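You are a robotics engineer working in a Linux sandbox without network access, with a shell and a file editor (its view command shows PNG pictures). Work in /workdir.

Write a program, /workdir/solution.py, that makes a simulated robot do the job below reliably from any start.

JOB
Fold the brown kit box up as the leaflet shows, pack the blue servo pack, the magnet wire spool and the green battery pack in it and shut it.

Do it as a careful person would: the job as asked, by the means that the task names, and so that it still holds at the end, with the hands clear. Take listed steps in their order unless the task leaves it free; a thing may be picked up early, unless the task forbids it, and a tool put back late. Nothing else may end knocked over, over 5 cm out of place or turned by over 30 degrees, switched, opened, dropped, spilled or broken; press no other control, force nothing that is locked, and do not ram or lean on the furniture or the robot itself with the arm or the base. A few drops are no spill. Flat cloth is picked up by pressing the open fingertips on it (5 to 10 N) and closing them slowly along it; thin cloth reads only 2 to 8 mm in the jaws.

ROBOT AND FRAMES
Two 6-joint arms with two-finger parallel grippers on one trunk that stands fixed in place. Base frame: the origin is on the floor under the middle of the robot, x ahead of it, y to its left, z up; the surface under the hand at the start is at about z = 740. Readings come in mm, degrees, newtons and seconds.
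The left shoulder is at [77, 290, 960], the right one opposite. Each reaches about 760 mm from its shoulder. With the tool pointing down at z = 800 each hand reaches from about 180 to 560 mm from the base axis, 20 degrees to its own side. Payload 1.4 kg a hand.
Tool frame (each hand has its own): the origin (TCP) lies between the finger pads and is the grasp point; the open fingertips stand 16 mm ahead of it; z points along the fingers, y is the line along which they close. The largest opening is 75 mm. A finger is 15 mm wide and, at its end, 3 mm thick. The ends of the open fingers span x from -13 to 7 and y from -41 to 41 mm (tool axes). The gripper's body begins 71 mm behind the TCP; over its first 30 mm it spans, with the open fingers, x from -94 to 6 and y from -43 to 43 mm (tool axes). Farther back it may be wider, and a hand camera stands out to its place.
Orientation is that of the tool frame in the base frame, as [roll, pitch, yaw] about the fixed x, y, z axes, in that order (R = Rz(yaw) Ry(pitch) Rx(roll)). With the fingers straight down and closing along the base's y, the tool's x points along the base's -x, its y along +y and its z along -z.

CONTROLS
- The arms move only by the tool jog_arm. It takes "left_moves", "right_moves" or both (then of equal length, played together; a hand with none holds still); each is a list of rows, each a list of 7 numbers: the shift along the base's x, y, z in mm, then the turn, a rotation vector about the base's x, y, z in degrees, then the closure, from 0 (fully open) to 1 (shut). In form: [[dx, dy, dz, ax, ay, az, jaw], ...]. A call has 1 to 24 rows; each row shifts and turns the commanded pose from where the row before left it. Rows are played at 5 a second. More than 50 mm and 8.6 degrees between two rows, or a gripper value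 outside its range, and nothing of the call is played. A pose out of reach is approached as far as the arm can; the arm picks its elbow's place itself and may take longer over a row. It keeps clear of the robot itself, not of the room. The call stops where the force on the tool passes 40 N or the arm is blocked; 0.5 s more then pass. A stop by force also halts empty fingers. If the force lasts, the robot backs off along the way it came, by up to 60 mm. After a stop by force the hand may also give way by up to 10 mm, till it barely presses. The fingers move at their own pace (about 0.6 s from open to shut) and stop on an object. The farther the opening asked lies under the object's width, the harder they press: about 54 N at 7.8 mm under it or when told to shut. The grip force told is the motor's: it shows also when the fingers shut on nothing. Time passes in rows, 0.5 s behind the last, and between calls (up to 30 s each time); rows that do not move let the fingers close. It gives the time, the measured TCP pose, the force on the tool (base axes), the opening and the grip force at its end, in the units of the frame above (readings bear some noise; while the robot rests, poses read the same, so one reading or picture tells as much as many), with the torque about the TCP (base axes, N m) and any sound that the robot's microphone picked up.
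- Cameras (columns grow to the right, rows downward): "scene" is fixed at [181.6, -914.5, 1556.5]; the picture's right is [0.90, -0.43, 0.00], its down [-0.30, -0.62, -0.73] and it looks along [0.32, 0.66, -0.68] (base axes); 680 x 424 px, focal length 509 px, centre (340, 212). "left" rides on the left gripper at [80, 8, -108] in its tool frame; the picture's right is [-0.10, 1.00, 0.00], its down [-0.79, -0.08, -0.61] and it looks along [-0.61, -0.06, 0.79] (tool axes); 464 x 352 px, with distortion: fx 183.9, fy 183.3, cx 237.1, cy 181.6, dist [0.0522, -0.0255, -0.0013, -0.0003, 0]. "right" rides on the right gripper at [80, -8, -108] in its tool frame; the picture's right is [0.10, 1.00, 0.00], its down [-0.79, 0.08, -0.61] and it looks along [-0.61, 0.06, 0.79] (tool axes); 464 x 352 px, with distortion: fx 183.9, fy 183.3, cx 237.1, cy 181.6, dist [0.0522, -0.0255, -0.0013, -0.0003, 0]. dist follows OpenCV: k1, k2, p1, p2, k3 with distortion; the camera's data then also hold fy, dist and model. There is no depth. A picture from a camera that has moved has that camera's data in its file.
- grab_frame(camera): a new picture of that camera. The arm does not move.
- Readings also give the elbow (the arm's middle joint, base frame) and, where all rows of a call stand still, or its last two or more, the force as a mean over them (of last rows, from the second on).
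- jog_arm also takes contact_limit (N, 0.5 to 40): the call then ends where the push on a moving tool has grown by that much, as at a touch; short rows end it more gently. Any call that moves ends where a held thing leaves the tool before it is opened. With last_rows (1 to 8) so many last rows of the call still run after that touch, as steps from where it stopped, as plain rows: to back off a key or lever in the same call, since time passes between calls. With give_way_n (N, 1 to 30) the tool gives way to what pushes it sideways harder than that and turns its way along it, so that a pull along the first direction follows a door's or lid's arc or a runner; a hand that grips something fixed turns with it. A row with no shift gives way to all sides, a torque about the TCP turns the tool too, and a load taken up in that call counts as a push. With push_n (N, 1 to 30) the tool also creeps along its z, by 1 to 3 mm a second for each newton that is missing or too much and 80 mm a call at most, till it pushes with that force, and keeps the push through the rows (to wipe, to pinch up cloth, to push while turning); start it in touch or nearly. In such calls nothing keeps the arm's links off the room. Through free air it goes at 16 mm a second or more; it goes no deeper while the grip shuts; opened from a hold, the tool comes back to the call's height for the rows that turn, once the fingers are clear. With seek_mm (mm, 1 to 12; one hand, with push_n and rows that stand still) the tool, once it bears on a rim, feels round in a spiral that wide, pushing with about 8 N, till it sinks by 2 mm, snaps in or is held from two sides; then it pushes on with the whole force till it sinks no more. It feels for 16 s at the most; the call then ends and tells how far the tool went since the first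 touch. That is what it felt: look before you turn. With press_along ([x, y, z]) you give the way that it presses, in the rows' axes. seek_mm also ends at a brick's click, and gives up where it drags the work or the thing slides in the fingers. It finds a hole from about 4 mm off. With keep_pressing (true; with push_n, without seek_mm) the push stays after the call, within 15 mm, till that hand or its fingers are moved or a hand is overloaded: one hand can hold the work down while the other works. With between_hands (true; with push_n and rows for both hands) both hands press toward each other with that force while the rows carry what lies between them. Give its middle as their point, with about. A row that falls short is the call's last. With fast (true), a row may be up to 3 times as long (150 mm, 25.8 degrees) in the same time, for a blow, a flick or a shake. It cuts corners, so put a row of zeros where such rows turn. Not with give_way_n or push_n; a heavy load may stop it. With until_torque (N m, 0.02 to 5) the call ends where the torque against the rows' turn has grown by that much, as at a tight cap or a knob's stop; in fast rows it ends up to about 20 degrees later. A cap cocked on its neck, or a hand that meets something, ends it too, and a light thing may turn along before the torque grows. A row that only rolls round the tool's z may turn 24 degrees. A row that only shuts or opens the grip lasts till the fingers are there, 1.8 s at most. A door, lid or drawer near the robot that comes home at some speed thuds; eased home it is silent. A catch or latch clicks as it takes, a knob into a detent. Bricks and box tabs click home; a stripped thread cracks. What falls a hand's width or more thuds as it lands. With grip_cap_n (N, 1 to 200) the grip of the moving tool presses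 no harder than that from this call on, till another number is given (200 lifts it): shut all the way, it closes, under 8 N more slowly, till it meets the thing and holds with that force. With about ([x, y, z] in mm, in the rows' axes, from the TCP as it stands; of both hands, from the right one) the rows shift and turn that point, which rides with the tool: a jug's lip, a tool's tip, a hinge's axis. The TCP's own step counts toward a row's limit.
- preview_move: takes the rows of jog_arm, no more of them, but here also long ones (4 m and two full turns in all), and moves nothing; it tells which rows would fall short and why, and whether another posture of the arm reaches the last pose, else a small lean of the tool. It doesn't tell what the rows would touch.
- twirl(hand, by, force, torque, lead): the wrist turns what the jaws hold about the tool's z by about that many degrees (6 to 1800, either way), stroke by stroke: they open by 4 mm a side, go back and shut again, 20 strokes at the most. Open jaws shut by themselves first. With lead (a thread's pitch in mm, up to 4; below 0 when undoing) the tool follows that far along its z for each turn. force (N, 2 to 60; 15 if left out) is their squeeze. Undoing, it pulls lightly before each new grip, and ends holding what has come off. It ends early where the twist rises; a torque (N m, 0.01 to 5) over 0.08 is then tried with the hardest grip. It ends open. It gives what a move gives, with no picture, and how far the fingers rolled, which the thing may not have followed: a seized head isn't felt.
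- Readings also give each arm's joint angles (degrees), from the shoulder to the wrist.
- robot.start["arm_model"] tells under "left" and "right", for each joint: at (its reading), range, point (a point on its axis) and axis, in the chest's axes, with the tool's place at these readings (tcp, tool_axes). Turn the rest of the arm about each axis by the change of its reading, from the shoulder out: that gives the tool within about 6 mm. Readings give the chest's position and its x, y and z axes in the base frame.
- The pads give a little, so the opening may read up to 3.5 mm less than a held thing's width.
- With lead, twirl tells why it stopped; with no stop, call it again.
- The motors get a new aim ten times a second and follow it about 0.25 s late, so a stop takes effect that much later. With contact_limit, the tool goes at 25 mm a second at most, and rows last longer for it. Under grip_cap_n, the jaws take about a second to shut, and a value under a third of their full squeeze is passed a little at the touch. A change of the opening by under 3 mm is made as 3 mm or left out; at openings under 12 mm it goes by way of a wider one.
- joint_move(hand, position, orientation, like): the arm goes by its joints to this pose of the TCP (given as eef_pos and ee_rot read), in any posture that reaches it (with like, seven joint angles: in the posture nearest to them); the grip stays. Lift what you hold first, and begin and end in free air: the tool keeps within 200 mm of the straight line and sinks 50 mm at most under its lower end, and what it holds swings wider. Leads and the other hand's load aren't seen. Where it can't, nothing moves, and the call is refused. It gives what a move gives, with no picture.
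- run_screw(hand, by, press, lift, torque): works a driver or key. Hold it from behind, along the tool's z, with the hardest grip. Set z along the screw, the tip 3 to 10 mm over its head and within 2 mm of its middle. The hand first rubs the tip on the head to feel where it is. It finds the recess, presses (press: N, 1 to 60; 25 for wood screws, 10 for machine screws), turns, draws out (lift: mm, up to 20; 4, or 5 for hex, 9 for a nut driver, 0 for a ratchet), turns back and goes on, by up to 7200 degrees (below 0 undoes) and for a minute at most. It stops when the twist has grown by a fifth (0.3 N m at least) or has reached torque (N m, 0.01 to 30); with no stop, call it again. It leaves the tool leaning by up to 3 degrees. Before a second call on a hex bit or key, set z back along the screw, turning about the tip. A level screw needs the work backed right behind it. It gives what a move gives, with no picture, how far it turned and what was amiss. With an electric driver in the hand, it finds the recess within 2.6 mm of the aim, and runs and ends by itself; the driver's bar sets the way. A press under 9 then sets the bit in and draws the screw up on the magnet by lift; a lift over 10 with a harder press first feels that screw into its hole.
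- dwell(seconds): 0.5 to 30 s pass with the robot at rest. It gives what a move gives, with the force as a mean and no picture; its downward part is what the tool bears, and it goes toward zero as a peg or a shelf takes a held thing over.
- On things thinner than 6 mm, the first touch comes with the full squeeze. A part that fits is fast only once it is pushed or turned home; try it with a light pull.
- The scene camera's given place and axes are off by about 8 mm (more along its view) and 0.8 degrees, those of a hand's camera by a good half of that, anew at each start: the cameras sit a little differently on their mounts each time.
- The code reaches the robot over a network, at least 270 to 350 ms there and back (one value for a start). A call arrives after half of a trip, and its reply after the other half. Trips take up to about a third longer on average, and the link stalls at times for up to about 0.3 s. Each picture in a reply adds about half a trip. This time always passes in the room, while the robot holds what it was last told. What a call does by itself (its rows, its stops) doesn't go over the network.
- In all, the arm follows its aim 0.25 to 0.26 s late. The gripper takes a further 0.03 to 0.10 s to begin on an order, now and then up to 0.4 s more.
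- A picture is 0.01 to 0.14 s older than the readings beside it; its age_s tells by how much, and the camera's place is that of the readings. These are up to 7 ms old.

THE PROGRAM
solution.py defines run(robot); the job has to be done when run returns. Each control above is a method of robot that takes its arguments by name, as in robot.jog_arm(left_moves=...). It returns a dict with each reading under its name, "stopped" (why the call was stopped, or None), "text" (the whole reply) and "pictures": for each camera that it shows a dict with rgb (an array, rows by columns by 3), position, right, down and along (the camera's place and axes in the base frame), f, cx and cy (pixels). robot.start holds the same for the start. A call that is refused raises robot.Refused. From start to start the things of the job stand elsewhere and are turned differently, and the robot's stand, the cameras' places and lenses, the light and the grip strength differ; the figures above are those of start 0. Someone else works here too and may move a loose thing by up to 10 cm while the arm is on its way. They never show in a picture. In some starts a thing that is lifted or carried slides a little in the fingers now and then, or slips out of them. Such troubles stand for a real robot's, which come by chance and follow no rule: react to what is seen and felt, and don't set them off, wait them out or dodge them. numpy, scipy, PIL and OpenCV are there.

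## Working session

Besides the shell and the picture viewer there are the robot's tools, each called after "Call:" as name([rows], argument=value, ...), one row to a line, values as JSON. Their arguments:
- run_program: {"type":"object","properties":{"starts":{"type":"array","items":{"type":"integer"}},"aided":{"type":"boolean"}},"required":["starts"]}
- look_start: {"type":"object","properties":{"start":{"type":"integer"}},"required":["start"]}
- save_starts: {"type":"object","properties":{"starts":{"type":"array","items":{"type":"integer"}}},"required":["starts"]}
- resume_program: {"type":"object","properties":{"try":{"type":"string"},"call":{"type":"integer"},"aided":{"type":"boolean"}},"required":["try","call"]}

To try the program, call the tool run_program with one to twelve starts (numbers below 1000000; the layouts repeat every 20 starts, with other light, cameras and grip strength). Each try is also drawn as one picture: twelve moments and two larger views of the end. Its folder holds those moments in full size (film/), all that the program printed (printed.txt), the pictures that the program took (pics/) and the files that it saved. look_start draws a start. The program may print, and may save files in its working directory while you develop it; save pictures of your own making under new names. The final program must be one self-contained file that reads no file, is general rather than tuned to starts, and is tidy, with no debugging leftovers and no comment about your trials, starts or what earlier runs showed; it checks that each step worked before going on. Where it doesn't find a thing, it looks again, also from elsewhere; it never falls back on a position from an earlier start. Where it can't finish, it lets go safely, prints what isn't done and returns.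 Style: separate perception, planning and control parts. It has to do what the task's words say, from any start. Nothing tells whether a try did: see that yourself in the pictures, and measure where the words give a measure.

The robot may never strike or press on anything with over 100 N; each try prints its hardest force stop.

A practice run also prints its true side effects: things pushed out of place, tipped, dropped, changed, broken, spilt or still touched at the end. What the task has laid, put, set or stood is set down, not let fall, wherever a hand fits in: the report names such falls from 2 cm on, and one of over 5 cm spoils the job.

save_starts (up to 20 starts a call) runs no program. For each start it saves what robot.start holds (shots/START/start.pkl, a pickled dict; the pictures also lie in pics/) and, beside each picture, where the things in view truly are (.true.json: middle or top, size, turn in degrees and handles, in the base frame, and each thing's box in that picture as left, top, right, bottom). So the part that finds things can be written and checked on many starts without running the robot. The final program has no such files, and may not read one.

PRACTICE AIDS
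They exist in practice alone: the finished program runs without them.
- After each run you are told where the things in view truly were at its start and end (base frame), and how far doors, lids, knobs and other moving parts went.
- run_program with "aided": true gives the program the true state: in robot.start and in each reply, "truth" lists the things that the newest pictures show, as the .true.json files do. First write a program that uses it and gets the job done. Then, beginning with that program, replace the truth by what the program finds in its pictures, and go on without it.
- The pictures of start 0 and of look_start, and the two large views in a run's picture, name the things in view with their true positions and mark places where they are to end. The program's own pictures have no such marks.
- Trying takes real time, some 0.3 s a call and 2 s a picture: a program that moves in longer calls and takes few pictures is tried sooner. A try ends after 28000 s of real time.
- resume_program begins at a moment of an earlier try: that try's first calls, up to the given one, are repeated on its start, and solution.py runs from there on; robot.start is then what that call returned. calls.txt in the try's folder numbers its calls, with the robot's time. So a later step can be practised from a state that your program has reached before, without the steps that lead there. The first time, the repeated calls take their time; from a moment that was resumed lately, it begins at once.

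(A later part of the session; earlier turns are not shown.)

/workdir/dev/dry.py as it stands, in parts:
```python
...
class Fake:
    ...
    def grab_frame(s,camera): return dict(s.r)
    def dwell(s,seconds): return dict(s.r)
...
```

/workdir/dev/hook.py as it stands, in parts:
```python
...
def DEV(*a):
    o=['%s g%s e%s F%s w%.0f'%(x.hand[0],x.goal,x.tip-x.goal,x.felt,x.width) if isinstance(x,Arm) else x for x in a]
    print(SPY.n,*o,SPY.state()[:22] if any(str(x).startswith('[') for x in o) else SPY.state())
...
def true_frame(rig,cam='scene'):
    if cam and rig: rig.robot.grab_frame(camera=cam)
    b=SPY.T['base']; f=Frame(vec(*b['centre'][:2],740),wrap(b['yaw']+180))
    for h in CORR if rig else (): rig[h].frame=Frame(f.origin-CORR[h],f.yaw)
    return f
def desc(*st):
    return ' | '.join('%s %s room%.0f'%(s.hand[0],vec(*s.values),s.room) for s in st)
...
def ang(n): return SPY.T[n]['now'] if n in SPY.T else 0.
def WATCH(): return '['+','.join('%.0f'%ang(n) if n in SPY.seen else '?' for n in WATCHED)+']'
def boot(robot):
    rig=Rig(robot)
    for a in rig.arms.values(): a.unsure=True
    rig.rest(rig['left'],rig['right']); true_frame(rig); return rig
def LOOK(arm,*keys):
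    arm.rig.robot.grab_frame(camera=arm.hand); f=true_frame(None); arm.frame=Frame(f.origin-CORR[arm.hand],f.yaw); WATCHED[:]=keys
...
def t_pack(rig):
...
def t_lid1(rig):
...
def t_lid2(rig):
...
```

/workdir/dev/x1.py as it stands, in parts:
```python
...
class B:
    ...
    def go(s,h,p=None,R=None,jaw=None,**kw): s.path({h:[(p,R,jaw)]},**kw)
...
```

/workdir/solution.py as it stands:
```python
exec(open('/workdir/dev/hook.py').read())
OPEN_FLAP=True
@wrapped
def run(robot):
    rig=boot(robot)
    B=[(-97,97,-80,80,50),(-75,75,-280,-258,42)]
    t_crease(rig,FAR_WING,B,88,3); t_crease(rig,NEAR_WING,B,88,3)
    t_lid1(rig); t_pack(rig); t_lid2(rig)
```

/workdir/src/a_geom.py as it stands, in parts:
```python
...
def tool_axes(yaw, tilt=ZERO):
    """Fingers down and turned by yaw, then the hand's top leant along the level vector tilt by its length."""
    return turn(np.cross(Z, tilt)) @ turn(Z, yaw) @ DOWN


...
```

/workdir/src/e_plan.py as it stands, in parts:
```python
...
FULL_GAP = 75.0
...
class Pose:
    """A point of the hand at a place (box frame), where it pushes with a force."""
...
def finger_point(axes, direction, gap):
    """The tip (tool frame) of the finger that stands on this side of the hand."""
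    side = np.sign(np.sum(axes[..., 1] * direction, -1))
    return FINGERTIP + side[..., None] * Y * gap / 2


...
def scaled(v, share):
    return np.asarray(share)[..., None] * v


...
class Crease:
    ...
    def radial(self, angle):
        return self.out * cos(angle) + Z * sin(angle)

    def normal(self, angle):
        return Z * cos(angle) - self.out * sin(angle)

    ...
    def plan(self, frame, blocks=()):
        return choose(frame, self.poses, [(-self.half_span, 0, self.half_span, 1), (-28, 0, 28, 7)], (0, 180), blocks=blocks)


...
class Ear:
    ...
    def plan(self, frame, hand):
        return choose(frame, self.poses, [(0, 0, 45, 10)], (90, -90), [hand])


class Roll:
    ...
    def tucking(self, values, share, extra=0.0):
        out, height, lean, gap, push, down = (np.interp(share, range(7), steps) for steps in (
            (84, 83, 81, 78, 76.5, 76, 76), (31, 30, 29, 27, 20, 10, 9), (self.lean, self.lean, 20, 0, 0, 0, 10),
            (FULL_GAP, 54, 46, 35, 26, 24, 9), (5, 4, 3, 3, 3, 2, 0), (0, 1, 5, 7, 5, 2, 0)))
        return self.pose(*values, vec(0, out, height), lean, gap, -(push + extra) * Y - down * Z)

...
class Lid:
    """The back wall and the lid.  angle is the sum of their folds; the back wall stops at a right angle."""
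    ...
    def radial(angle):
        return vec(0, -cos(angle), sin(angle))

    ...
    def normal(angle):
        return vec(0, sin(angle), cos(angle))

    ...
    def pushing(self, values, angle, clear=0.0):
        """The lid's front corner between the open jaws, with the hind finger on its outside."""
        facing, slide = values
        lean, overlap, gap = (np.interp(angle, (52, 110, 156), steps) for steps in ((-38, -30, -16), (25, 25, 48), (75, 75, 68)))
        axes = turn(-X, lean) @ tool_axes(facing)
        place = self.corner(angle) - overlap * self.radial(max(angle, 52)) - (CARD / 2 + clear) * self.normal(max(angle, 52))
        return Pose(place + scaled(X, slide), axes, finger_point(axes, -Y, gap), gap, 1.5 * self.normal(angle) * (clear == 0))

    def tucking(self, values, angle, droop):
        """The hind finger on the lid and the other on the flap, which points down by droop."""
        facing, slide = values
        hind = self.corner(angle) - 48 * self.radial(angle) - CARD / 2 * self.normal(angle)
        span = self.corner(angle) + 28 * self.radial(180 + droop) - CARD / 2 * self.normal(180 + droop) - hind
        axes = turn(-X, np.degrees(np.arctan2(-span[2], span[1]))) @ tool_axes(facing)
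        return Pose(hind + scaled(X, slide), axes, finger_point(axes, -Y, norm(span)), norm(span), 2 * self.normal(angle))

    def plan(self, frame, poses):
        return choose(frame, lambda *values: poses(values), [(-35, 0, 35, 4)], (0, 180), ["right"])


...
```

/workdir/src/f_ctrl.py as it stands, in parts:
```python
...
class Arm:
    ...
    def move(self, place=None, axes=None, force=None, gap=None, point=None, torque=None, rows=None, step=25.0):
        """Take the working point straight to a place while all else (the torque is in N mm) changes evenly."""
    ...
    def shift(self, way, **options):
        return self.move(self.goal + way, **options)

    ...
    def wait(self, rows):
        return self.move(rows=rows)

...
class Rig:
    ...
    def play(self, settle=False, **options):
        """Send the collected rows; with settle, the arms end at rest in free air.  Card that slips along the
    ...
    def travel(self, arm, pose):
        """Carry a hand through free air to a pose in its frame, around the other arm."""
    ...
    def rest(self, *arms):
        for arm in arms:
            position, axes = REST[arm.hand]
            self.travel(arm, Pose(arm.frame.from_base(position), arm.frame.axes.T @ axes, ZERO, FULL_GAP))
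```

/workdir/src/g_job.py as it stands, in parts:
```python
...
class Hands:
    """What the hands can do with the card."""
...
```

```bash
cd /workdir; cat dev/hook.py
```

```text
"""development wrapper: builds the program from src/, logs, and offers the truth"""
import sys,glob,pickle,time
exec(''.join(open(f).read() for f in sorted(glob.glob('/workdir/src/*.py'))))
np.set_printoptions(precision=1,suppress=True,linewidth=220)
NAMES={'':'base','left side':'fs','right side':'ns','left front ear':'ffe','right front ear':'nfe','left back ear':'fbe','right back ear':'nbe','front wall':'fw','wall top':'wt','inner wall':'iw','back wall':'bw','lid':'lid','lid flap':'flap','left lid wing':'fwing','right lid wing':'nwing','inside':'inside'}
class Spy:
    def __init__(s,robot,strict=True):
        s.robot=robot; s.start=robot.start; s.Refused=robot.Refused; s.T={}; s.log=[]; s.n=0; s.strict=strict; s.take('start',{},robot.start)
    def take(s,k,kw,r):
        s.seen={NAMES.get(t['name'].replace('brown kit box','').strip(),t['name']):t for t in r.get('truth',[])}; s.T.update(s.seen); s.log.append((k,kw,r)); s.time=r.get('time_s')
        ex=[(a,v) for a,v in r.items() if not any(a.endswith(x) for x in ['_pos','_rot','_force','_torque','_width',' angles','_elbow','position','axes',' force']) and a not in ('text','truth','pictures','time_s','arm_model','stopped') and v is not None and 'joints allow' not in a and 'so far' not in a]
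        if ex and k in('jog_arm','joint_move','dwell'): print(s.n,'NOTE',str(ex)[:330])
        return r
    def __getattr__(s,k):
        def f(**kw):
            s.n+=1; return s.take(k,kw,getattr(s.robot,k)(**kw))
        return f
    def state(s):
        b=s.T.get('base'); 
        return ('B(%.0f,%.0f,%.0f)%.0f/%.0f '%(*b['centre'],wrap(b['yaw']+180),b['tilt']) if b else '')+' '.join('%s=%.0f'%(k,t['now']) for k,t in s.seen.items() if 'now' in t and abs(t['now'])>0.9)
SPY=None
def DEV(*a):
    o=['%s g%s e%s F%s w%.0f'%(x.hand[0],x.goal,x.tip-x.goal,x.felt,x.width) if isinstance(x,Arm) else x for x in a]
    print(SPY.n,*o,SPY.state()[:22] if any(str(x).startswith('[') for x in o) else SPY.state())
def wrapped(f):
    def run(robot):
        global SPY
        sys.stdout=open('out.txt','w',buffering=1); SPY=Spy(robot)
        try: f(SPY)
        except (Stopped,Failed) as e: print('ABORT',repr(e)[:300])
        finally:
            print('end',SPY.time); pickle.dump(SPY.log,open('log.pkl','wb'))
    return run
CORR={'left':vec(1,6,-1),'right':vec(1,1,-3)}
def true_frame(rig,cam='scene'):
    if cam and rig: rig.robot.grab_frame(camera=cam)
    b=SPY.T['base']; f=Frame(vec(*b['centre'][:2],740),wrap(b['yaw']+180))
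    for h in CORR if rig else (): rig[h].frame=Frame(f.origin-CORR[h],f.yaw)
    return f
def desc(*st):
    return ' | '.join('%s %s room%.0f'%(s.hand[0],vec(*s.values),s.room) for s in st)
KEY={'far side':'fs','near side':'ns','far wing':'fwing','near wing':'nwing','flap':'flap','front':'fw','wall top':'wt','far front ear':'ffe','near front ear':'nfe','far back ear':'fbe','near back ear':'nbe'}
WATCHED=[]
def ang(n): return SPY.T[n]['now'] if n in SPY.T else 0.
def WATCH(): return '['+','.join('%.0f'%ang(n) if n in SPY.seen else '?' for n in WATCHED)+']'
def boot(robot):
    rig=Rig(robot)
    for a in rig.arms.values(): a.unsure=True
    rig.rest(rig['left'],rig['right']); true_frame(rig); return rig
def LOOK(arm,*keys):
    arm.rig.robot.grab_frame(camera=arm.hand); f=true_frame(None); arm.frame=Frame(f.origin-CORR[arm.hand],f.yaw); WATCHED[:]=keys
def t_crease(rig,c,blocks=(),enough=72,n=6):
    H=Hands(rig); st=c.plan(true_frame(rig,None),blocks); print(c.panel,desc(st)); arm=rig[st.hand]
    k=KEY[c.panel]; keys=[k]+['iw']*(c is TOP)+[k[0]+'fe']*('side' in c.panel)
    rig.travel(arm,c.poses(*st.values)[0])
    for i in range(n):
        LOOK(arm,*keys); a=max(ang(k)+0.88*ang('iw')*(c is TOP),0)
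        if a>=enough: break
        H.pinch_up(c,st,a,a>(46 if c is TOP else 38))
    DEV('creased',WATCH()); rig.rest(arm); true_frame(rig)
WALLS=[(82,97,-130,130,48),(-97,-82,-130,130,48)]
def t_ears(rig,ears,hand,hold,blocks):
    H=Hands(rig); f=true_frame(rig,None); sts=[e.plan(f,hand) for e in ears]; h=hold.plan(f,sts,blocks); print('ears',desc(*sts,h))
    holder=H.press_down(h.hand,hold.poses(*h.values)[1]); arm=rig[hand]
    for e,st in zip(ears,sts):
        k=KEY[e.panel]; rig.travel(arm,e.pose(*st.values,max(ang(k),0),88,30).raised(HOVER-5)); LOOK(arm,k,k[0]+'s'); H.fold_ear(e,st,ang(k[0]+'s') or 82,ang(k))
    rig.rest(arm); H.withdraw(holder); rig.rest(holder); true_frame(rig)
def why(st,frame,poses,blocks=(),avoid=None):
    for pose in poses(*st.values):
        hand=st.hand; tcp=pose.place-pose.axes@pose.point
        q,room=solve_joints(hand,frame.to_base(tcp),frame.axes@pose.axes); aim=q+deflection(hand,q,frame.to_base(pose.place),frame.axes@pose.push)
        balls=ball_centres(hand,np.stack([aim,q])); fingers=tcp+apply(pose.axes,finger_outline(pose.gap))
        print('   q',q.round(0),'reach %.0f aimj %.0f'%(room+10,joint_room(aim)),'shelf',room_to_shelf(balls).round(0),'lead %.0f'%norm(tcp_pose(hand,aim)[0]-frame.to_base(tcp)),
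          'fing %.0f balls %.0f'%(room_to_blocks(fingers,0,blocks),room_to_blocks(frame.from_base(balls[1][BEHIND_FINGERS]),BALLS[BEHIND_FINGERS,4],blocks)),
          '' if avoid is None else np.array([min(room_between(o,other).min() for o in balls) for other in avoid]).round(0))
BOXWALLS=[(82,95,-80,80,48),(-95,-82,-80,80,48),(25,95,-88,-70,56),(-95,-25,-88,-70,56)]
def t_roll(rig):
    H=Hands(rig); f=true_frame(rig,None); st=Roll().plan(f); hold=Hold(vec(0,-30,0),(25,12),20); h=hold.plan(f,[st],BOXWALLS); print('roll',desc(st,h))
    holder=H.press_down(h.hand,hold.poses(*h.values)[1]); arm=rig[st.hand]
    rig.travel(arm,Roll().poses(*st.values)[0]); LOOK(arm,'fw','wt','iw','ffe','nfe','fs','ns'); H.roll_over(st,ang('fw'))
    rig.rest(arm); H.withdraw(holder); rig.rest(holder); true_frame(rig); DEV('rolled')

def t_all_ears(rig):
    t_ears(rig,EARS[:2],'left',Hold(vec(0,-165,0),(35,30),12),WALLS+[(-95,-75,-256,-128,42),(75,95,-256,-128,42),(-75,75,-270,-258,42)])
    t_ears(rig,EARS[2:],'right',Hold(vec(0,130,0),(40,25),12),[(-97,97,60,85,55)])
EARBLOCKS=[(-92,-25,62,85,53),(25,92,62,85,53),(82,92,-75,75,48),(-92,-82,-75,75,48)]


INBOX=[(82,115,-75,75,50),(-115,-82,-75,75,50),(-115,115,66,100,53),(25,115,-100,-70,49),(-115,-25,-100,-70,49),(-82,82,-130,-95,75),(-82,82,-165,-125,125),(-82,82,-195,-150,175)]
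def t_pack(rig):
    for part in PARTS:
      for attempt in range(4):
        f=true_frame(rig); t=SPY.T[part.name]; c=vec(*t['centre'][:2],0); yaw=t['yaw']
        st=part.plan_taking(c,yaw,()); arm=rig[st.hand]; facing,lean,cross,spin=st.values
        lay=part.plan_laying(f,st.hand,lean,INBOX); print(part.name,desc(st,lay))
        box=arm.frame; arm.frame=Frame(BASE.origin-CORR[st.hand],0.); pose=part.taking(c,yaw,*st.values)
        rig.travel(arm,pose.raised(HOVER)); rig.robot.grab_frame(camera=arm.hand)
        arm.go(pose.raised(38)); rig.play(settle=True); rig.robot.grab_frame(camera=arm.hand)
        arm.go(pose,step=10).wait(1); rig.play(); DEV('down',arm,'[')
        arm.jaws(0).shift(-Z*(pose.gap-part.span(facing))/2*abs(sin(cross)),rows=4).wait(2); rig.play(grip_cap_n=40); DEV('grip',arm,'[')
        if facing%180 or lay.room<6:
            way=(SHOULDER[arm.hand]-c)*vec(1,1,0); way*=1-480/norm(way); p=part.grip(c+way,yaw+facing+spin,lean,np.array(0.),0.)
            arm.shift(12*Z).go(p.raised(14)).go(p,step=6).wait(1); arm.jaws(pose.gap).wait(3).shift(70*Z); rig.play(); DEV('staged',arm,'['); rig.rest(arm); continue
        arm.shift(70*Z); rig.play(); arm.frame=box; p=part.laying(lean,*lay.values); gap=p.gap; p.gap=0.
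        rig.travel(arm,p.raised(HOVER)); rig.robot.grab_frame(camera=arm.hand)
        arm.go(p.raised(20)).go(p,step=6).move(force=-2*Z).wait(1); rig.play(); DEV('laid',arm,'[')
        arm.move(force=ZERO).jaws(gap).wait(3).shift(70*Z); rig.play(); rig.robot.grab_frame(camera=arm.hand); rig.rest(arm)
        at=f.from_base(vec(*SPY.T[part.name]['centre'])); print(at)
        if norm(at)<80: break
def t_lid1(rig):
    H=Hands(rig); f=true_frame(rig,None); lid=Lid(); L,R=rig['left'],rig['right']
    st=lid.plan(f,lambda v:[lid.lifting(v,0),lid.lifting(v,52),lid.pushing(v,20,15),lid.pushing(v,108)]); v=st.values
    hold=Hold(vec(0,10,0),(35,25),10); h=hold.plan(f,[st],INBOX[:5]); print(desc(st,h)); H.press_down(h.hand,hold.poses(*h.values)[1])
    rig.travel(R,lid.lifting(v,0,36).raised(HOVER)); LOOK(R,'bw','lid','flap','fwing','nwing','fbe','nbe')
    R.go(lid.lifting(v,0,36),step=15).jaws(0).wait(5); rig.play(grip_cap_n=15); DEV('grip',R,WATCH())
    for a in range(4,56,4):
        R.go(lid.lifting(v,a),rows=1)
        if a%16==4: rig.play(); DEV(a,R,WATCH())
    if OPEN_FLAP:
        q=lid.lifting(v,52); R.move(lid.corner(52)+16*lid.normal(-22)+v[1]*X,turn(X,22)@tool_axes(v[0])).wait(3); rig.play(); DEV('opened',R,WATCH()); R.move(lid.corner(46)+16*Z+v[1]*X,tool_axes(v[0]))
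    for a in range(46,19,-6): R.go(lid.lifting(v,a),force=ZERO,rows=1) if not OPEN_FLAP else R.move(lid.corner(a)+16*Z+v[1]*X,force=ZERO,rows=1)
    if 0: R.go(lid.lifting(v,a),force=ZERO,rows=1)
    R.jaws(60).wait(3).shift(45*lid.normal(10)); rig.play(grip_cap_n=200); DEV('let go',R,WATCH())
    a=14; p=lid.pushing(v,a,12)
    R.go(p,place=None) if 0 else R.move(p.place-75*p.axes[:,2],p.axes,gap=75,point=p.point).go(p); rig.play(); DEV('behind',R,WATCH()); rig.robot.grab_frame(camera='right')
    for k,a in enumerate(np.linspace(a,108,19)):
        R.go(lid.pushing(v,a),rows=1)
        if k%5==4: rig.play(); DEV(a,R,WATCH())
    R.wait(2); rig.play(); DEV(a,R,WATCH()); rig.robot.grab_frame(camera='right')
    for a in np.arange(a,50,-7): R.go(lid.pushing(v,a),force=ZERO,rows=1)
    R.go(lid.pushing(v,52,15)).shift(70*Z); rig.play(); DEV('released',R,WATCH()); rig.rest(R); H.withdraw(L); true_frame(rig)
    g=lambda *a: front_grip(0,np.array(0.),np.array(0.),*a)
    rig.travel(L,g(40).raised(HOVER)); L.go(g(40),step=15); rig.play(); L.jaws(0).wait(4); rig.play(grip_cap_n=20)
    L.shift(vec(-20,-45,0),step=10).wait(2).jaws(30).wait(2).shift(50*Z); rig.play(); rig.rest(L); true_frame(rig); DEV('dragged',L)
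def t_lid2(rig):
    H=Hands(rig); f=true_frame(rig,None); lid=Lid(); L,R=rig['left'],rig['right']
    st=lid.plan(f,lambda v:[lid.pushing(v,20,15),lid.pushing(v,110),lid.tucking(v,156,90),lid.tucking(v,169,90)]); print(desc(st)); v=st.values
    a=max(ang('bw')+ang('lid'),14); p=lid.pushing(v,a,12)
    rig.travel(R,Pose(p.place-80*p.axes[:,2],p.axes,p.point,p.gap)); LOOK(R,'bw','lid','flap','fwing','nwing','fbe','nbe'); R.go(p)
    for a0 in (90,125,135,145,156):
        for a in np.linspace(a,a0,int((a0-a)/5)+2)[1:]: R.go(lid.pushing(v,a),rows=1)
        rig.play(); DEV(a,R,WATCH())
    for d in (35,55,75,90): R.go(lid.tucking(v,156,d),rows=3); rig.play(); DEV('droop',d,R,WATCH())
    rig.robot.grab_frame(camera='right')
    for a in (162,166,169): R.go(lid.tucking(v,a,90),rows=2); rig.play(); DEV(a,R,WATCH())
    rig.robot.grab_frame(camera='right')
    p=lid.tucking(v,169,90); ax=turn(X,12)@tool_axes(v[0]); R.move(p.place,gap=70,point=finger_point(ax,-Y,70),rows=3).move(axes=ax); rig.play(); DEV('open',R,WATCH())
    R.move(lid.tucking(v,180,90).place,rows=4); rig.play(); DEV('down',R,WATCH())
    R.move(force=-10*Z).wait(3); rig.play(); DEV('pressed',R,WATCH()); rig.robot.grab_frame(camera='right')
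    R.move(force=ZERO).shift(70*Z); rig.play(); DEV('off',R,WATCH()); rig.robot.grab_frame(camera='right')
    rig.rest(R); rig.robot.dwell(seconds=5); true_frame(rig); DEV('end',WATCH())
OPEN_FLAP=False
```

```bash
cd /workdir; ls runs/056_start15/pics | tail -24; ls runs/056_start15/film; cat dev/sheet.py | head -30
```

```text
533_left.json
533_left.png
538_left.json
538_left.png
541_left.json
541_left.png
543_scene.json
543_scene.png
545_right.json
545_right.png
547_right.json
547_right.png
552_right.json
552_right.png
555_right.json
555_right.png
558_right.json
558_right.png
568_right.json
568_right.png
572_right.json
572_right.png
577_right.json
577_right.png
00_779s.png
01_822s.png
02_846s.png
03_876s.png
04_899s.png
05_946s.png
06_961s.png
07_961s.png
08_986s.png
09_1035s.png
10_1090s.png
11_1096s.png
import cv2, numpy as np, glob, sys, os
def last(): return sorted(glob.glob('/workdir/runs/*'))[-1]
def sheet(run,cams='left,right,scene',i0=0,i1=999,cols=4,out='/workdir/view/a.png',crop=(90,60,400,320),w=464):
    ims=[]
    for p in sorted(glob.glob(run+'/pics/*.png')):
        n,c=os.path.basename(p)[:-4].split('_')
        if c not in cams or int(n)==0: continue
        im=cv2.imread(p)
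        im=im[crop[1]:crop[3],crop[0]:crop[2]] if c=='scene' else im[::-1,::-1]
        im=cv2.resize(im,(w,w*352//464),interpolation=cv2.INTER_CUBIC)
        cv2.putText(im,n+c[0],(5,20),0,.6,(0,255,255),2); ims.append(im)
    ims=ims[i0:i1]
    while len(ims)%cols: ims.append(np.zeros_like(ims[0]))
    cv2.imwrite(out,np.vstack([np.hstack(ims[i:i+cols]) for i in range(0,len(ims),cols)]))
if __name__=='__main__':
    kw=eval('dict('+(sys.argv[1] if len(sys.argv)>1 else '')+')')
    run=kw.pop('run',None); run=last() if run is None else glob.glob('/workdir/runs/%03d_*'%run if isinstance(run,int) else '/workdir/runs/'+run)[0]
    sheet(run,**kw)
```

View /workdir/start0/pics/000_scene.png

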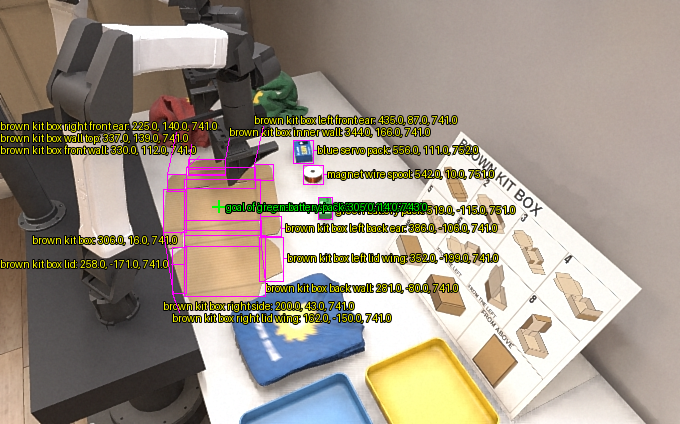

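```bash
cd /workdir; python dev/sheet.py "run=56,cams='right',i0=-4,cols=2,w=640"; python - <<'E'
import cv2
a=cv2.imread('/workdir/view/a.png'); b=[cv2.resize(cv2.imread('/workdir/runs/056_start15/film/'+n)[150:330,120:360],(640,480),interpolation=cv2.INTER_CUBIC) for n in ('10_1090s.png','11_1096s.png')]
import numpy as np
cv2.imwrite('/workdir/view/a.png',np.vstack([a,np.hstack(b)]))
E
```

```text
(no output)
```

View /workdir/view/a.png

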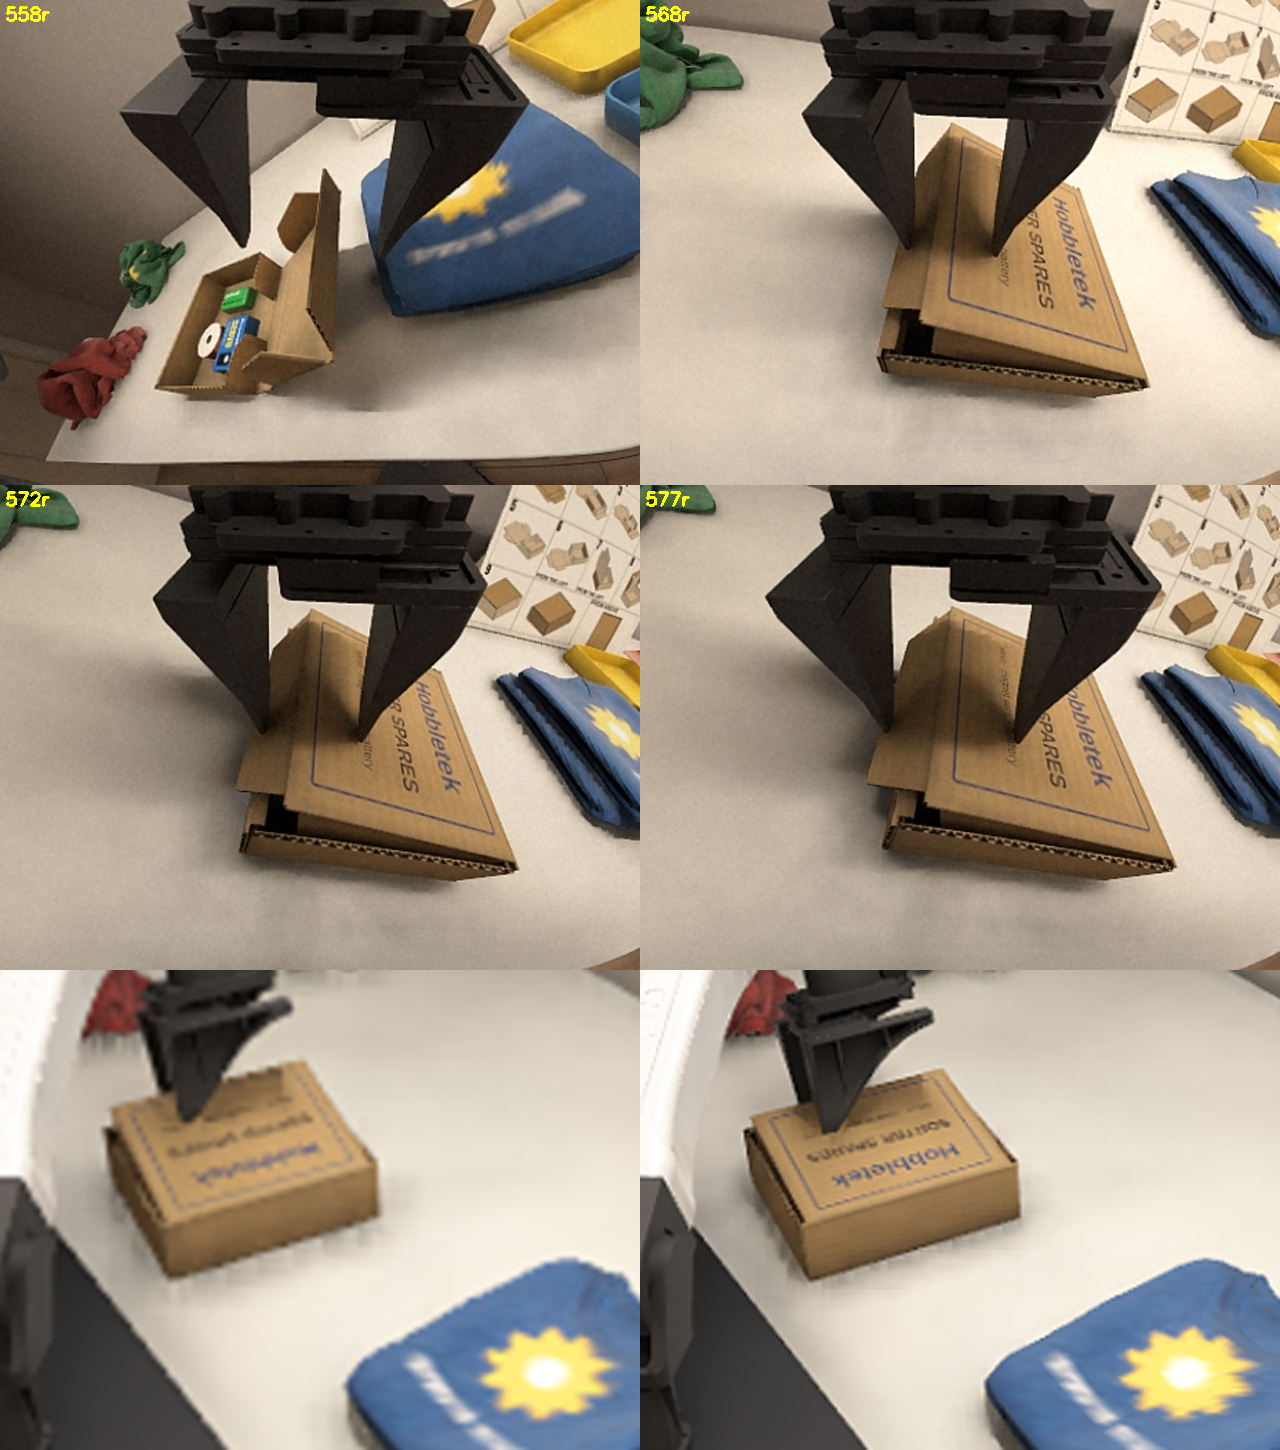

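```bash
cd /workdir; grep -n "" runs/056_start15/calls.txt | sed -n '380,416p' | cut -c1-150; tail -3 runs/056_start15/calls.txt | cut -c1-200; cat dev/dry.py | head -60
```

```text
380:380 824.2 s grab_frame
381:381 828.7 s jog_arm
382:382 832.9 s jog_arm
383:383 836.6 s jog_arm
384:384 839.9 s jog_arm
385:385 841.2 s jog_arm
386:386 845.5 s jog_arm
387:387 845.8 s grab_frame
388:388 847.1 s joint_move
389:389 848.5 s jog_arm
390:390 849.6 s joint_move
391:391 851.0 s jog_arm
392:392 851.4 s grab_frame
393:393 856.2 s jog_arm
394:394 856.5 s grab_frame
395:395 860.5 s jog_arm
396:396 862.0 s jog_arm
397:397 867.0 s jog_arm
398:398 870.4 s jog_arm
399:399 870.8 s grab_frame
400:400 875.5 s jog_arm
401:401 875.8 s grab_frame
402:402 880.2 s jog_arm
403:403 880.5 s grab_frame
404:404 884.4 s jog_arm
405:405 885.8 s jog_arm
406:406 890.9 s jog_arm
407:407 894.3 s jog_arm
408:408 894.7 s grab_frame
409:409 898.9 s jog_arm
410:410 899.3 s grab_frame
411:411 903.2 s jog_arm
412:412 905.5 s jog_arm
413:413 907.7 s jog_arm
414:414 908.1 s grab_frame
415:415 913.1 s jog_arm
416:416 914.3 s jog_arm
508 1093.2 s jog_arm
509 1093.6 s grab_frame
510 1095.3 s jog_arm
"""dry run of solution.py on an ideal fake robot: catches exceptions and unreachable poses"""
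import sys,pickle,runpy,os,numpy as np
sys.path.insert(0,'/workdir/dev')
from x1 import *
class Fake:
    class Refused(Exception): pass
    def __init__(s,i):
        s.start=pickle.load(open(f'/workdir/shots/{i}/start.pkl','rb')); s.r={k:v for k,v in s.start.items()}
        from lay import layout
        s.r['truth']=s.start['truth']=list(layout(i).values()); s.r['stopped']=None
        s.r={k:v for k,v in s.r.items() if k!='arm_model'}
    def jog_arm(s,left_moves=None,right_moves=None,**kw):
        for h,m in (('left',left_moves),('right',right_moves)):
            for row in m or []:
                s.r[h+'_eef_pos']=list(np.add(s.r[h+'_eef_pos'],row[:3])); s.r[h+'_ee_rot']=list(Ro.from_matrix(vr(row[3:6])@eul(s.r[h+'_ee_rot'])).as_euler('xyz',degrees=True)); s.r[h+'_gripper_width']=75*(1-row[6])
        return dict(s.r)
    def joint_move(s,hand,position,orientation): s.r[hand+'_eef_pos']=position; s.r[hand+'_ee_rot']=orientation; return dict(s.r)
    def grab_frame(s,camera): return dict(s.r)
    def dwell(s,seconds): return dict(s.r)
os.makedirs('/tmp/dry',exist_ok=True); os.chdir('/tmp/dry'); so=sys.stdout
runpy.run_path('/workdir/solution.py')['run'](Fake(15)); sys.stdout=so
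L=open('out.txt').read().splitlines(); print(len(L),'lines'); print('\n'.join([l for l in L if 'UNREACH' in l][:8]))
```

```bash
cd /workdir; python - <<'E'
s=open('src/e_plan.py').read()
a=s.index("    def tucking(self, values, angle, droop):"); b=s.index("    def plan(self, frame, poses):")
s=s[:a]+'''    def tucking(self, values, angle, wall, force=ZERO, spare=0.0):
        """The hind finger on the lid and the other before the flap, with the back wall leaning back."""
        facing, slide = values
        corner = vec(0, -74.5, CARD / 2) + 49.2 * self.radial(wall) + 139 * self.radial(angle)
        hind = corner - 55 * self.radial(angle) - CARD / 2 * self.normal(angle)
        gap = min(corner[1] - hind[1] + (corner[2] - hind[2]) / np.tan(np.radians(angle - 85)) + 1.5 + spare, FULL_GAP)
        axes = tool_axes(facing)
        return Pose(hind + scaled(X, slide), axes, finger_point(axes, -Y, gap), gap, 1.5 * self.normal(angle) + force)

'''+s[b:]
open('src/e_plan.py','w').write(s)
s=open('dev/hook.py').read()
a=s.index("def t_lid2(rig):"); b=s.index("OPEN_FLAP=False")
s=s[:a]+'''def t_lid2(rig):
    H=Hands(rig); f=true_frame(rig,None); lid=Lid(); L,R=rig['left'],rig['right']
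    st=lid.plan(f,lambda v:[lid.pushing(v,20,15),lid.pushing(v,110),lid.tucking(v,152,90),lid.tucking(v,180,90)]); print(desc(st)); v=st.values
    a=max(ang('bw')+ang('lid'),14); p=lid.pushing(v,a,12)
    rig.travel(R,Pose(p.place-80*p.axes[:,2],p.axes,p.point,p.gap)); LOOK(R,'bw','lid','flap','fwing','nwing','fbe','nbe'); R.go(p)
    for a0 in (90,125,140):
        for a in np.linspace(a,a0,int((a0-a)/5)+2)[1:]: R.go(lid.pushing(v,a),rows=1)
        rig.play(); DEV(a,R,WATCH())
    for a,w,fy,sp in ((150,90,0,10),(152,90,0,0),(154,75,-1.5,0),(160,72,-1.5,0),(166,72,-1.5,0),(170,75,-1,0),(172,90,1,20),(180,90,1,20)):
        R.go(lid.tucking(v,a,w,fy*Y,sp),rows=3).wait(1); rig.play(); DEV(a,w,R,WATCH())
        if a in(154,166,180): rig.robot.grab_frame(camera='right')
    R.move(force=-6*Z+2*Y).wait(3); rig.play(); DEV('pressed',R,WATCH()); rig.robot.grab_frame(camera='right')
    R.move(force=ZERO).shift(35*Z-10*Y); rig.play(); DEV('off',R,WATCH()); rig.robot.grab_frame(camera='right')
    R.shift(-70*Y+20*Z); rig.rest(R); rig.robot.dwell(seconds=5); true_frame(rig); DEV('end',WATCH())
'''+s[b:]
open('dev/hook.py','w').write(s)
open('solution.py','w').write('''exec(open('/workdir/dev/hook.py').read())
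@wrapped
def run(robot):
    rig=boot(robot)
    t_lid1(rig); t_pack(rig); t_lid2(rig)
''')
E
python dev/dry.py; tail -5 /tmp/dry/out.txt | cut -c1-200
```

```text
82 lines

175 180 90 r g[-35.    9.5  51.9] e[-1.   4.9 -6.2] F[-0.5  0.1 -1.4] w75 [-0,0,0,0,0,?,0] B(370,62,741)1/0 
177 pressed r g[-35.    9.5  51.9] e[ -1.6   8.6 -20.7] F[-0.5  0.1 -1.4] w75 [-0,0,0,0,0,?,0] B(370,62,741)1/0 
179 off r g[-35.   -0.5  86.9] e[ 0.6 -1.2  0.7] F[-0.5  0.1 -1.4] w75 [-0,0,0,0,0,?,0] B(370,62,741)1/0 
183 end [-0,0,0,0,0,?,0] B(370,62,741)1/0 
end 0.0
```

Call:
resume_program(try="056_start15", call=410, aided=true)

```text
start 15: the program ran to its end; ended at 1105 s after 106 calls; force stops 0; side effects: none; picture: runs/057_start15/film.png
truly, at the start (base frame, mm): brown kit box middle [370.0, 62.0, 741.0], turned -179.0 degrees; blue servo pack middle [599.0, 108.0, 752.0], turned 80.0 degrees; brown kit box inside top [370.0, 60.0, 743.0], turned -179.0 degrees; magnet wire spool middle [598.0, -19.0, 751.0], turned 16.0 degrees; green battery pack middle [564.0, -115.0, 751.0], turned -117.0 degrees; brown kit box right lid wing middle [276.0, -137.0, 741.0], turned to 0.0 degrees (shut 90.0, open 0.0); brown kit box right front ear middle [259.0, 160.0, 741.0], turned to -0.0 degrees (shut 90.0, open 0.0); brown kit box front wall middle [368.0, 161.0, 741.0], turned to -0.0 degrees (shut 90.0, open 0.0); brown kit box lid middle [374.0, -132.0, 741.0], turned to 0.0 degrees (shut 90.0, open 0.0); brown kit box wall top middle [367.0, 189.0, 741.0], turned to -0.0 degrees (shut 90.0, open 0.0); brown kit box right side middle [261.0, 59.0, 741.0], turned to -0.0 degrees (shut 90.0, open 0.0); brown kit box right back ear middle [264.0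, -39.0, 741.0], turned to 0.0 degrees (shut 90.0, open 0.0); brown kit box inner wall middle [367.0, 216.0, 741.0], turned to 0.0 degrees (shut 90.0, open 0.0); brown kit box back wall middle [372.0, -38.0, 741.0], turned to -0.0 degrees (shut 90.0, open 0.0); brown kit box lid flap middle [376.0, -221.0, 741.0], turned to 0.0 degrees (shut 90.0, open 0.0); brown kit box left lid wing middle [472.0, -133.0, 741.0], turned to 0.0 degrees (shut 90.0, open 0.0)
truly, at the end (base frame, mm): brown kit box middle [339.0, -5.0, 741.0], turned 174.0 degrees; blue servo pack middle [307.0, -30.0, 755.0], turned 174.0 degrees; brown kit box inside top [339.0, -7.0, 743.0], turned 174.0 degrees; green battery pack middle [377.0, -7.0, 754.0], turned -97.0 degrees; red t-shirt middle [345.0, 402.0, 775.0], its own corners (two of the hem, then the upper outer ends) [[300.0, 396.0, 743.0], [340.0, 389.0, 741.0], [391.0, 329.0, 741.0], [325.0, 503.0, 741.0]], the middle of its top edge [399.0, 416.0, 747.0], 20% lying open; folded blue t-shirt middle [398.0, -350.0, 771.0], turned -89.0 degrees; folded blue t-shirt middle [400.0, -338.0, 750.0], turned -91.0 degrees; brown kit box lid flap middle [326.0, -129.0, 918.0], turned to 73.2 degrees (shut 90.0, open 0.0); brown kit box lid middle [326.0, -132.0, 840.0], turned to 39.2 degrees (shut 90.0, open 0.0); brown kit box right lid wing middle [249.0, -106.0, 847.0], turned to 90.4 degrees (shut 90.0, open 0.0); brown kit box left lid wing middle [405.0, -123.0, 847.0], turned to 94.7 degrees (shut 90.0, open 0.0); blue tray middle [329.0, -570.0, 757.0], turned -90.0 degrees; brown kit box back wall middle [329.0, -99.0, 757.0], turned to 38.7 degrees (shut 90.0, open 0.0); brown kit box wall top middle [347.0, 66.0, 791.0],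 turned to 82.9 degrees (shut 90.0, open 0.0); brown kit box right back ear middle [275.0, -71.0, 766.0], turned to 87.6 degrees (shut 90.0, open 0.0); brown kit box right front ear middle [292.0, 71.0, 766.0], turned to 89.6 degrees (shut 90.0, open 0.0)
truly, parts that move: brown kit box right lid wing turns from 90 (shut) to 0 (open) degrees: 0 at the start, 0 to 165.9 on the way, 90.4 at the end; brown kit box right front ear turns from 90 (shut) to 0 (open) degrees: -0 at the start, -0 to 89.6 on the way, 89.6 at the end; brown kit box front wall turns from 90 (shut) to 0 (open) degrees: -0 at the start, -0 to 89.6 on the way, 89.5 at the end; brown kit box lid turns from 90 (shut) to 0 (open) degrees: 0 at the start, -1.2 to 92.2 on the way, 39.2 at the end; brown kit box wall top turns from 90 (shut) to 0 (open) degrees: -0 at the start, -0 to 82.9 on the way, 82.9 at the end; brown kit box right side turns from 90 (shut) to 0 (open) degrees: -0 at the start, -0 to 89.5 on the way, 89.5 at the end; brown kit box right back ear turns from 90 (shut) to 0 (open) degrees: 0 at the start, 0 to 90.1 on the way, 87.6 at the end; brown kit box inner wall turns from 90 (shut) to 0 (open) degrees: 0 at the start, 0 to 97.8 on the way, 96.2 at the end
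```

```bash
cd /workdir; ./o | cut -c1-150 | tail -42;  python dev/sheet.py "run=57,cams='right',i0=-6,cols=3,w=520"
```

```text
16 behind r g[ -23.  -252.8   16.6] e[-6.1 -2.8 -2.1] F[ 0.3 -0.4  1.6] w75 [?,-1,86,98,91,89,88] B(365,45,741)-3/0 flap
18 34.888888888888886 r g[ -23.  -217.7   83.4] e[ 3.7 -0.7  2.5] F[ 0.2 -0.7 -2. ] w75 [?,5,86,98,91,89,88] B(365,45,741)-3/0 flap
19 61.0 r g[ -23.  -160.6  139.7] e[1.1 2.4 2.3] F[ 0.2 -0.6 -2.5] w75 [52,11,86,?,91,89,88] B(365,45,741)-3/0 flap
20 87.11111111111111 r g[-23.  -90.9 163.5] e[0.5 4.3 1.5] F[-3.6 -2.9 -1.1] w75 [79,10,86,?,91,89,89] B(365,45,741)-3/0 flap
21 108.0 r g[-23.  -40.6 159.4] e[-1.2 -1.  -1.8] F[-4.8 -4.1 -0.2] w75 [90,16,86,?,91,90,90] B(365,45,741)-3/0 flap
23 released r g[ -23.  -193.   185.3] e[ 3.9 -1.7  1.5] F[-0.6  0.7 -1.9] w75 [39,3,86,98,91,89,88] B(365,45,741)-3/0 iw=9
32 dragged l g[-73.3 345.7 184. ] e[-1.3  3.2  0.7] F[ 2.8  1.1 -0.5] w75 B(340,1,741)-4/0 flap=86 lid=3 nwing=91 fwing=98 bw=38 wt=83 fw=90 nbe=88
green battery pack r [180.    7.9   0.2   0.1] room25 | r [ 0.  -0.5] room19
38 down r g[ 528.7 -127.1    4.1] e[1.1 1.3 1.7] F[0.  0.6 2.8] w56 [ B(340,1,741)-4/0 fwing
39 grip r g[ 528.7 -127.1    4. ] e[ 0.8  0.9 -0.7] F[-4.4 -0.1  2.4] w32 [ B(340,1,741)-4/0 fwing
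43 laid r g[40.  -2.5  6.7] e[-0.5  1.6  1.7] F[0.  0.  5.7] w32 [ B(340,1,741)-4/0 fs=89
[37.2 -1.4 14. ]
blue servo pack l [  0. -22.   7.   6.] room17 | l [ 0. -5.] room-7
52 down l g[598.4  99.5   8.1] e[ 1.4 -2.1  3. ] F[ 0.  -0.3  1. ] w68 [ B(340,-2,741)-5/0 flap
53 grip l g[598.4  99.5   6.7] e[ 0.2 -3.3  1. ] F[4.9 0.3 2.2] w45 [ B(340,-2,741)-5/0 flap
54 staged l g[511.6 130.4  74. ] e[ 3.6 -3.2  1.3] F[-0.7 -0.2 -1.9] w68 [ B(340,-2,741)-5/0 flap
blue servo pack l [180.    0.1   0.    0. ] room38 | l [ 0. -0.] room11
61 down l g[511.3 138.7   4. ] e[ 0.7 -0.8  0.2] F[-0.8  0.2  2.6] w68 [ B(340,-2,741)-5/0 flap
62 grip l g[511.3 138.7   4. ] e[1.4 0.2 0.3] F[-1.5 -0.3  4.2] w44 [ B(340,-2,741)-5/0 flap
66 laid l g[-33.7 -30.    6.7] e[1.8 1.3 1.9] F[-1.9  3.1  5.8] w44 [ B(340,-2,741)-5/0 nbe=
[-29.7 -27.7  15. ]
magnet wire spool r [ 0.  32.1 -0.4  6.1] room25 | r [  0.  -30.4] room17
75 down r g[598.9 -18.6   4.3] e[0.1 1.4 3.5] F[0.8 0.4 2.3] w75 [ B(340,-2,741)-5/0 fs=8
76 grip r g[598.9 -18.6   4.2] e[0.  0.7 1.3] F[2.5 2.1 3.8] w47 [ B(340,-2,741)-5/0 fs=8
80 laid r g[-21.5  28.9   6.7] e[ 1.5 -0.8  2.5] F[-0.8 -0.9  6.9] w47 [ B(340,-2,741)-5/0 iw=9
[-20.5  27.3  14. ]
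r [ 0. -0.] room47
86 90.0 r g[ -0.  -82.7 164.1] e[-2.4  4.1  1.1] F[-3.  -2.2  0. ] w75 [83,8,74,95,91,89,89] B(339,-2,741)-5/0 flap
87 125.0 r g[ -0.  -14.5 138.6] e[-2.1  1.4  3.4] F[-2.3 -3.9  0.9] w75 [90,33,74,95,91,?,?] B(339,-2,741)-5/0 flap
88 140.0 r g[ -0.    0.5 115.2] e[-3.   2.9  4.6] F[-3.6 -3.4  1. ] w72 [90,47,74,95,91,?,?] B(339,-2,741)-5/0 flap
89 150 90 r g[-0.  -2.4 93.7] e[-1.6  6.7  2.7] F[-3.7 -5.3  1. ] w72 [90,60,74,95,91,?,?] B(339,-2,741)-5/0 flap
90 152 90 r g[-0.  -1.  91.2] e[-0.9  6.2  0.1] F[2.9 3.7 1.4] w61 [90,64,79,95,91,?,?] B(339,-2,741)-5/0 flap
91 154 75 r g[ -0.  -12.3  86.9] e[-0.8  4.8 -3.4] F[2.1 6.2 1.2] w61 [85,72,100,95,91,?,?] B(339,-3,741)-5/0 flap
93 160 72 r g[ -0.  -11.2  78.1] e[-1.1  4.3  2.2] F[-0.1  2.6  3. ] w58 [85,73,108,95,91,?,?] B(339,-3,741)-5/0 flap
94 166 72 r g[-0.  -8.5 69.8] e[-1.   3.8  7. ] F[0.  0.9 5.4] w58 [86,75,108,95,90,?,?] B(339,-3,741)-5/0 flap
96 170 75 r g[-0.  -4.7 64.8] e[-1.1  2.5 10.6] F[-2.5 -2.2  6.3] w57 [86,77,108,95,90,?,?] B(339,-3,741)-5/0 flap
97 172 90 r g[-0.   8.5 63.6] e[-0.5  0.1  2.7] F[-3.4 -6.2  1.1] w75 [90,80,97,95,90,?,?] B(340,-3,741)-5/0 flap
98 180 90 r g[-0.   9.5 51.9] e[-0.6  0.7  4.6] F[-0.9 -0.6  3.3] w75 [90,86,93,95,90,?,?] B(340,-3,741)-5/0 wt=8
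100 pressed r g[-0.   9.5 51.9] e[-0.7  1.7 -3.9] F[-0.6 -2.5  6.8] w75 [90,92,91,95,90,?,?] B(340,-3,741)-5/0 wt=8
102 off r g[-0.  -0.5 86.9] e[-3.   1.8  0. ] F[-0.7 -0.7 -0.9] w75 [85,72,92,95,90,?,?] B(340,-3,741)-5/0 flap
106 end [39,39,73,95,90,?,88] B(339,-5,741)-6/0 flap
end None
```

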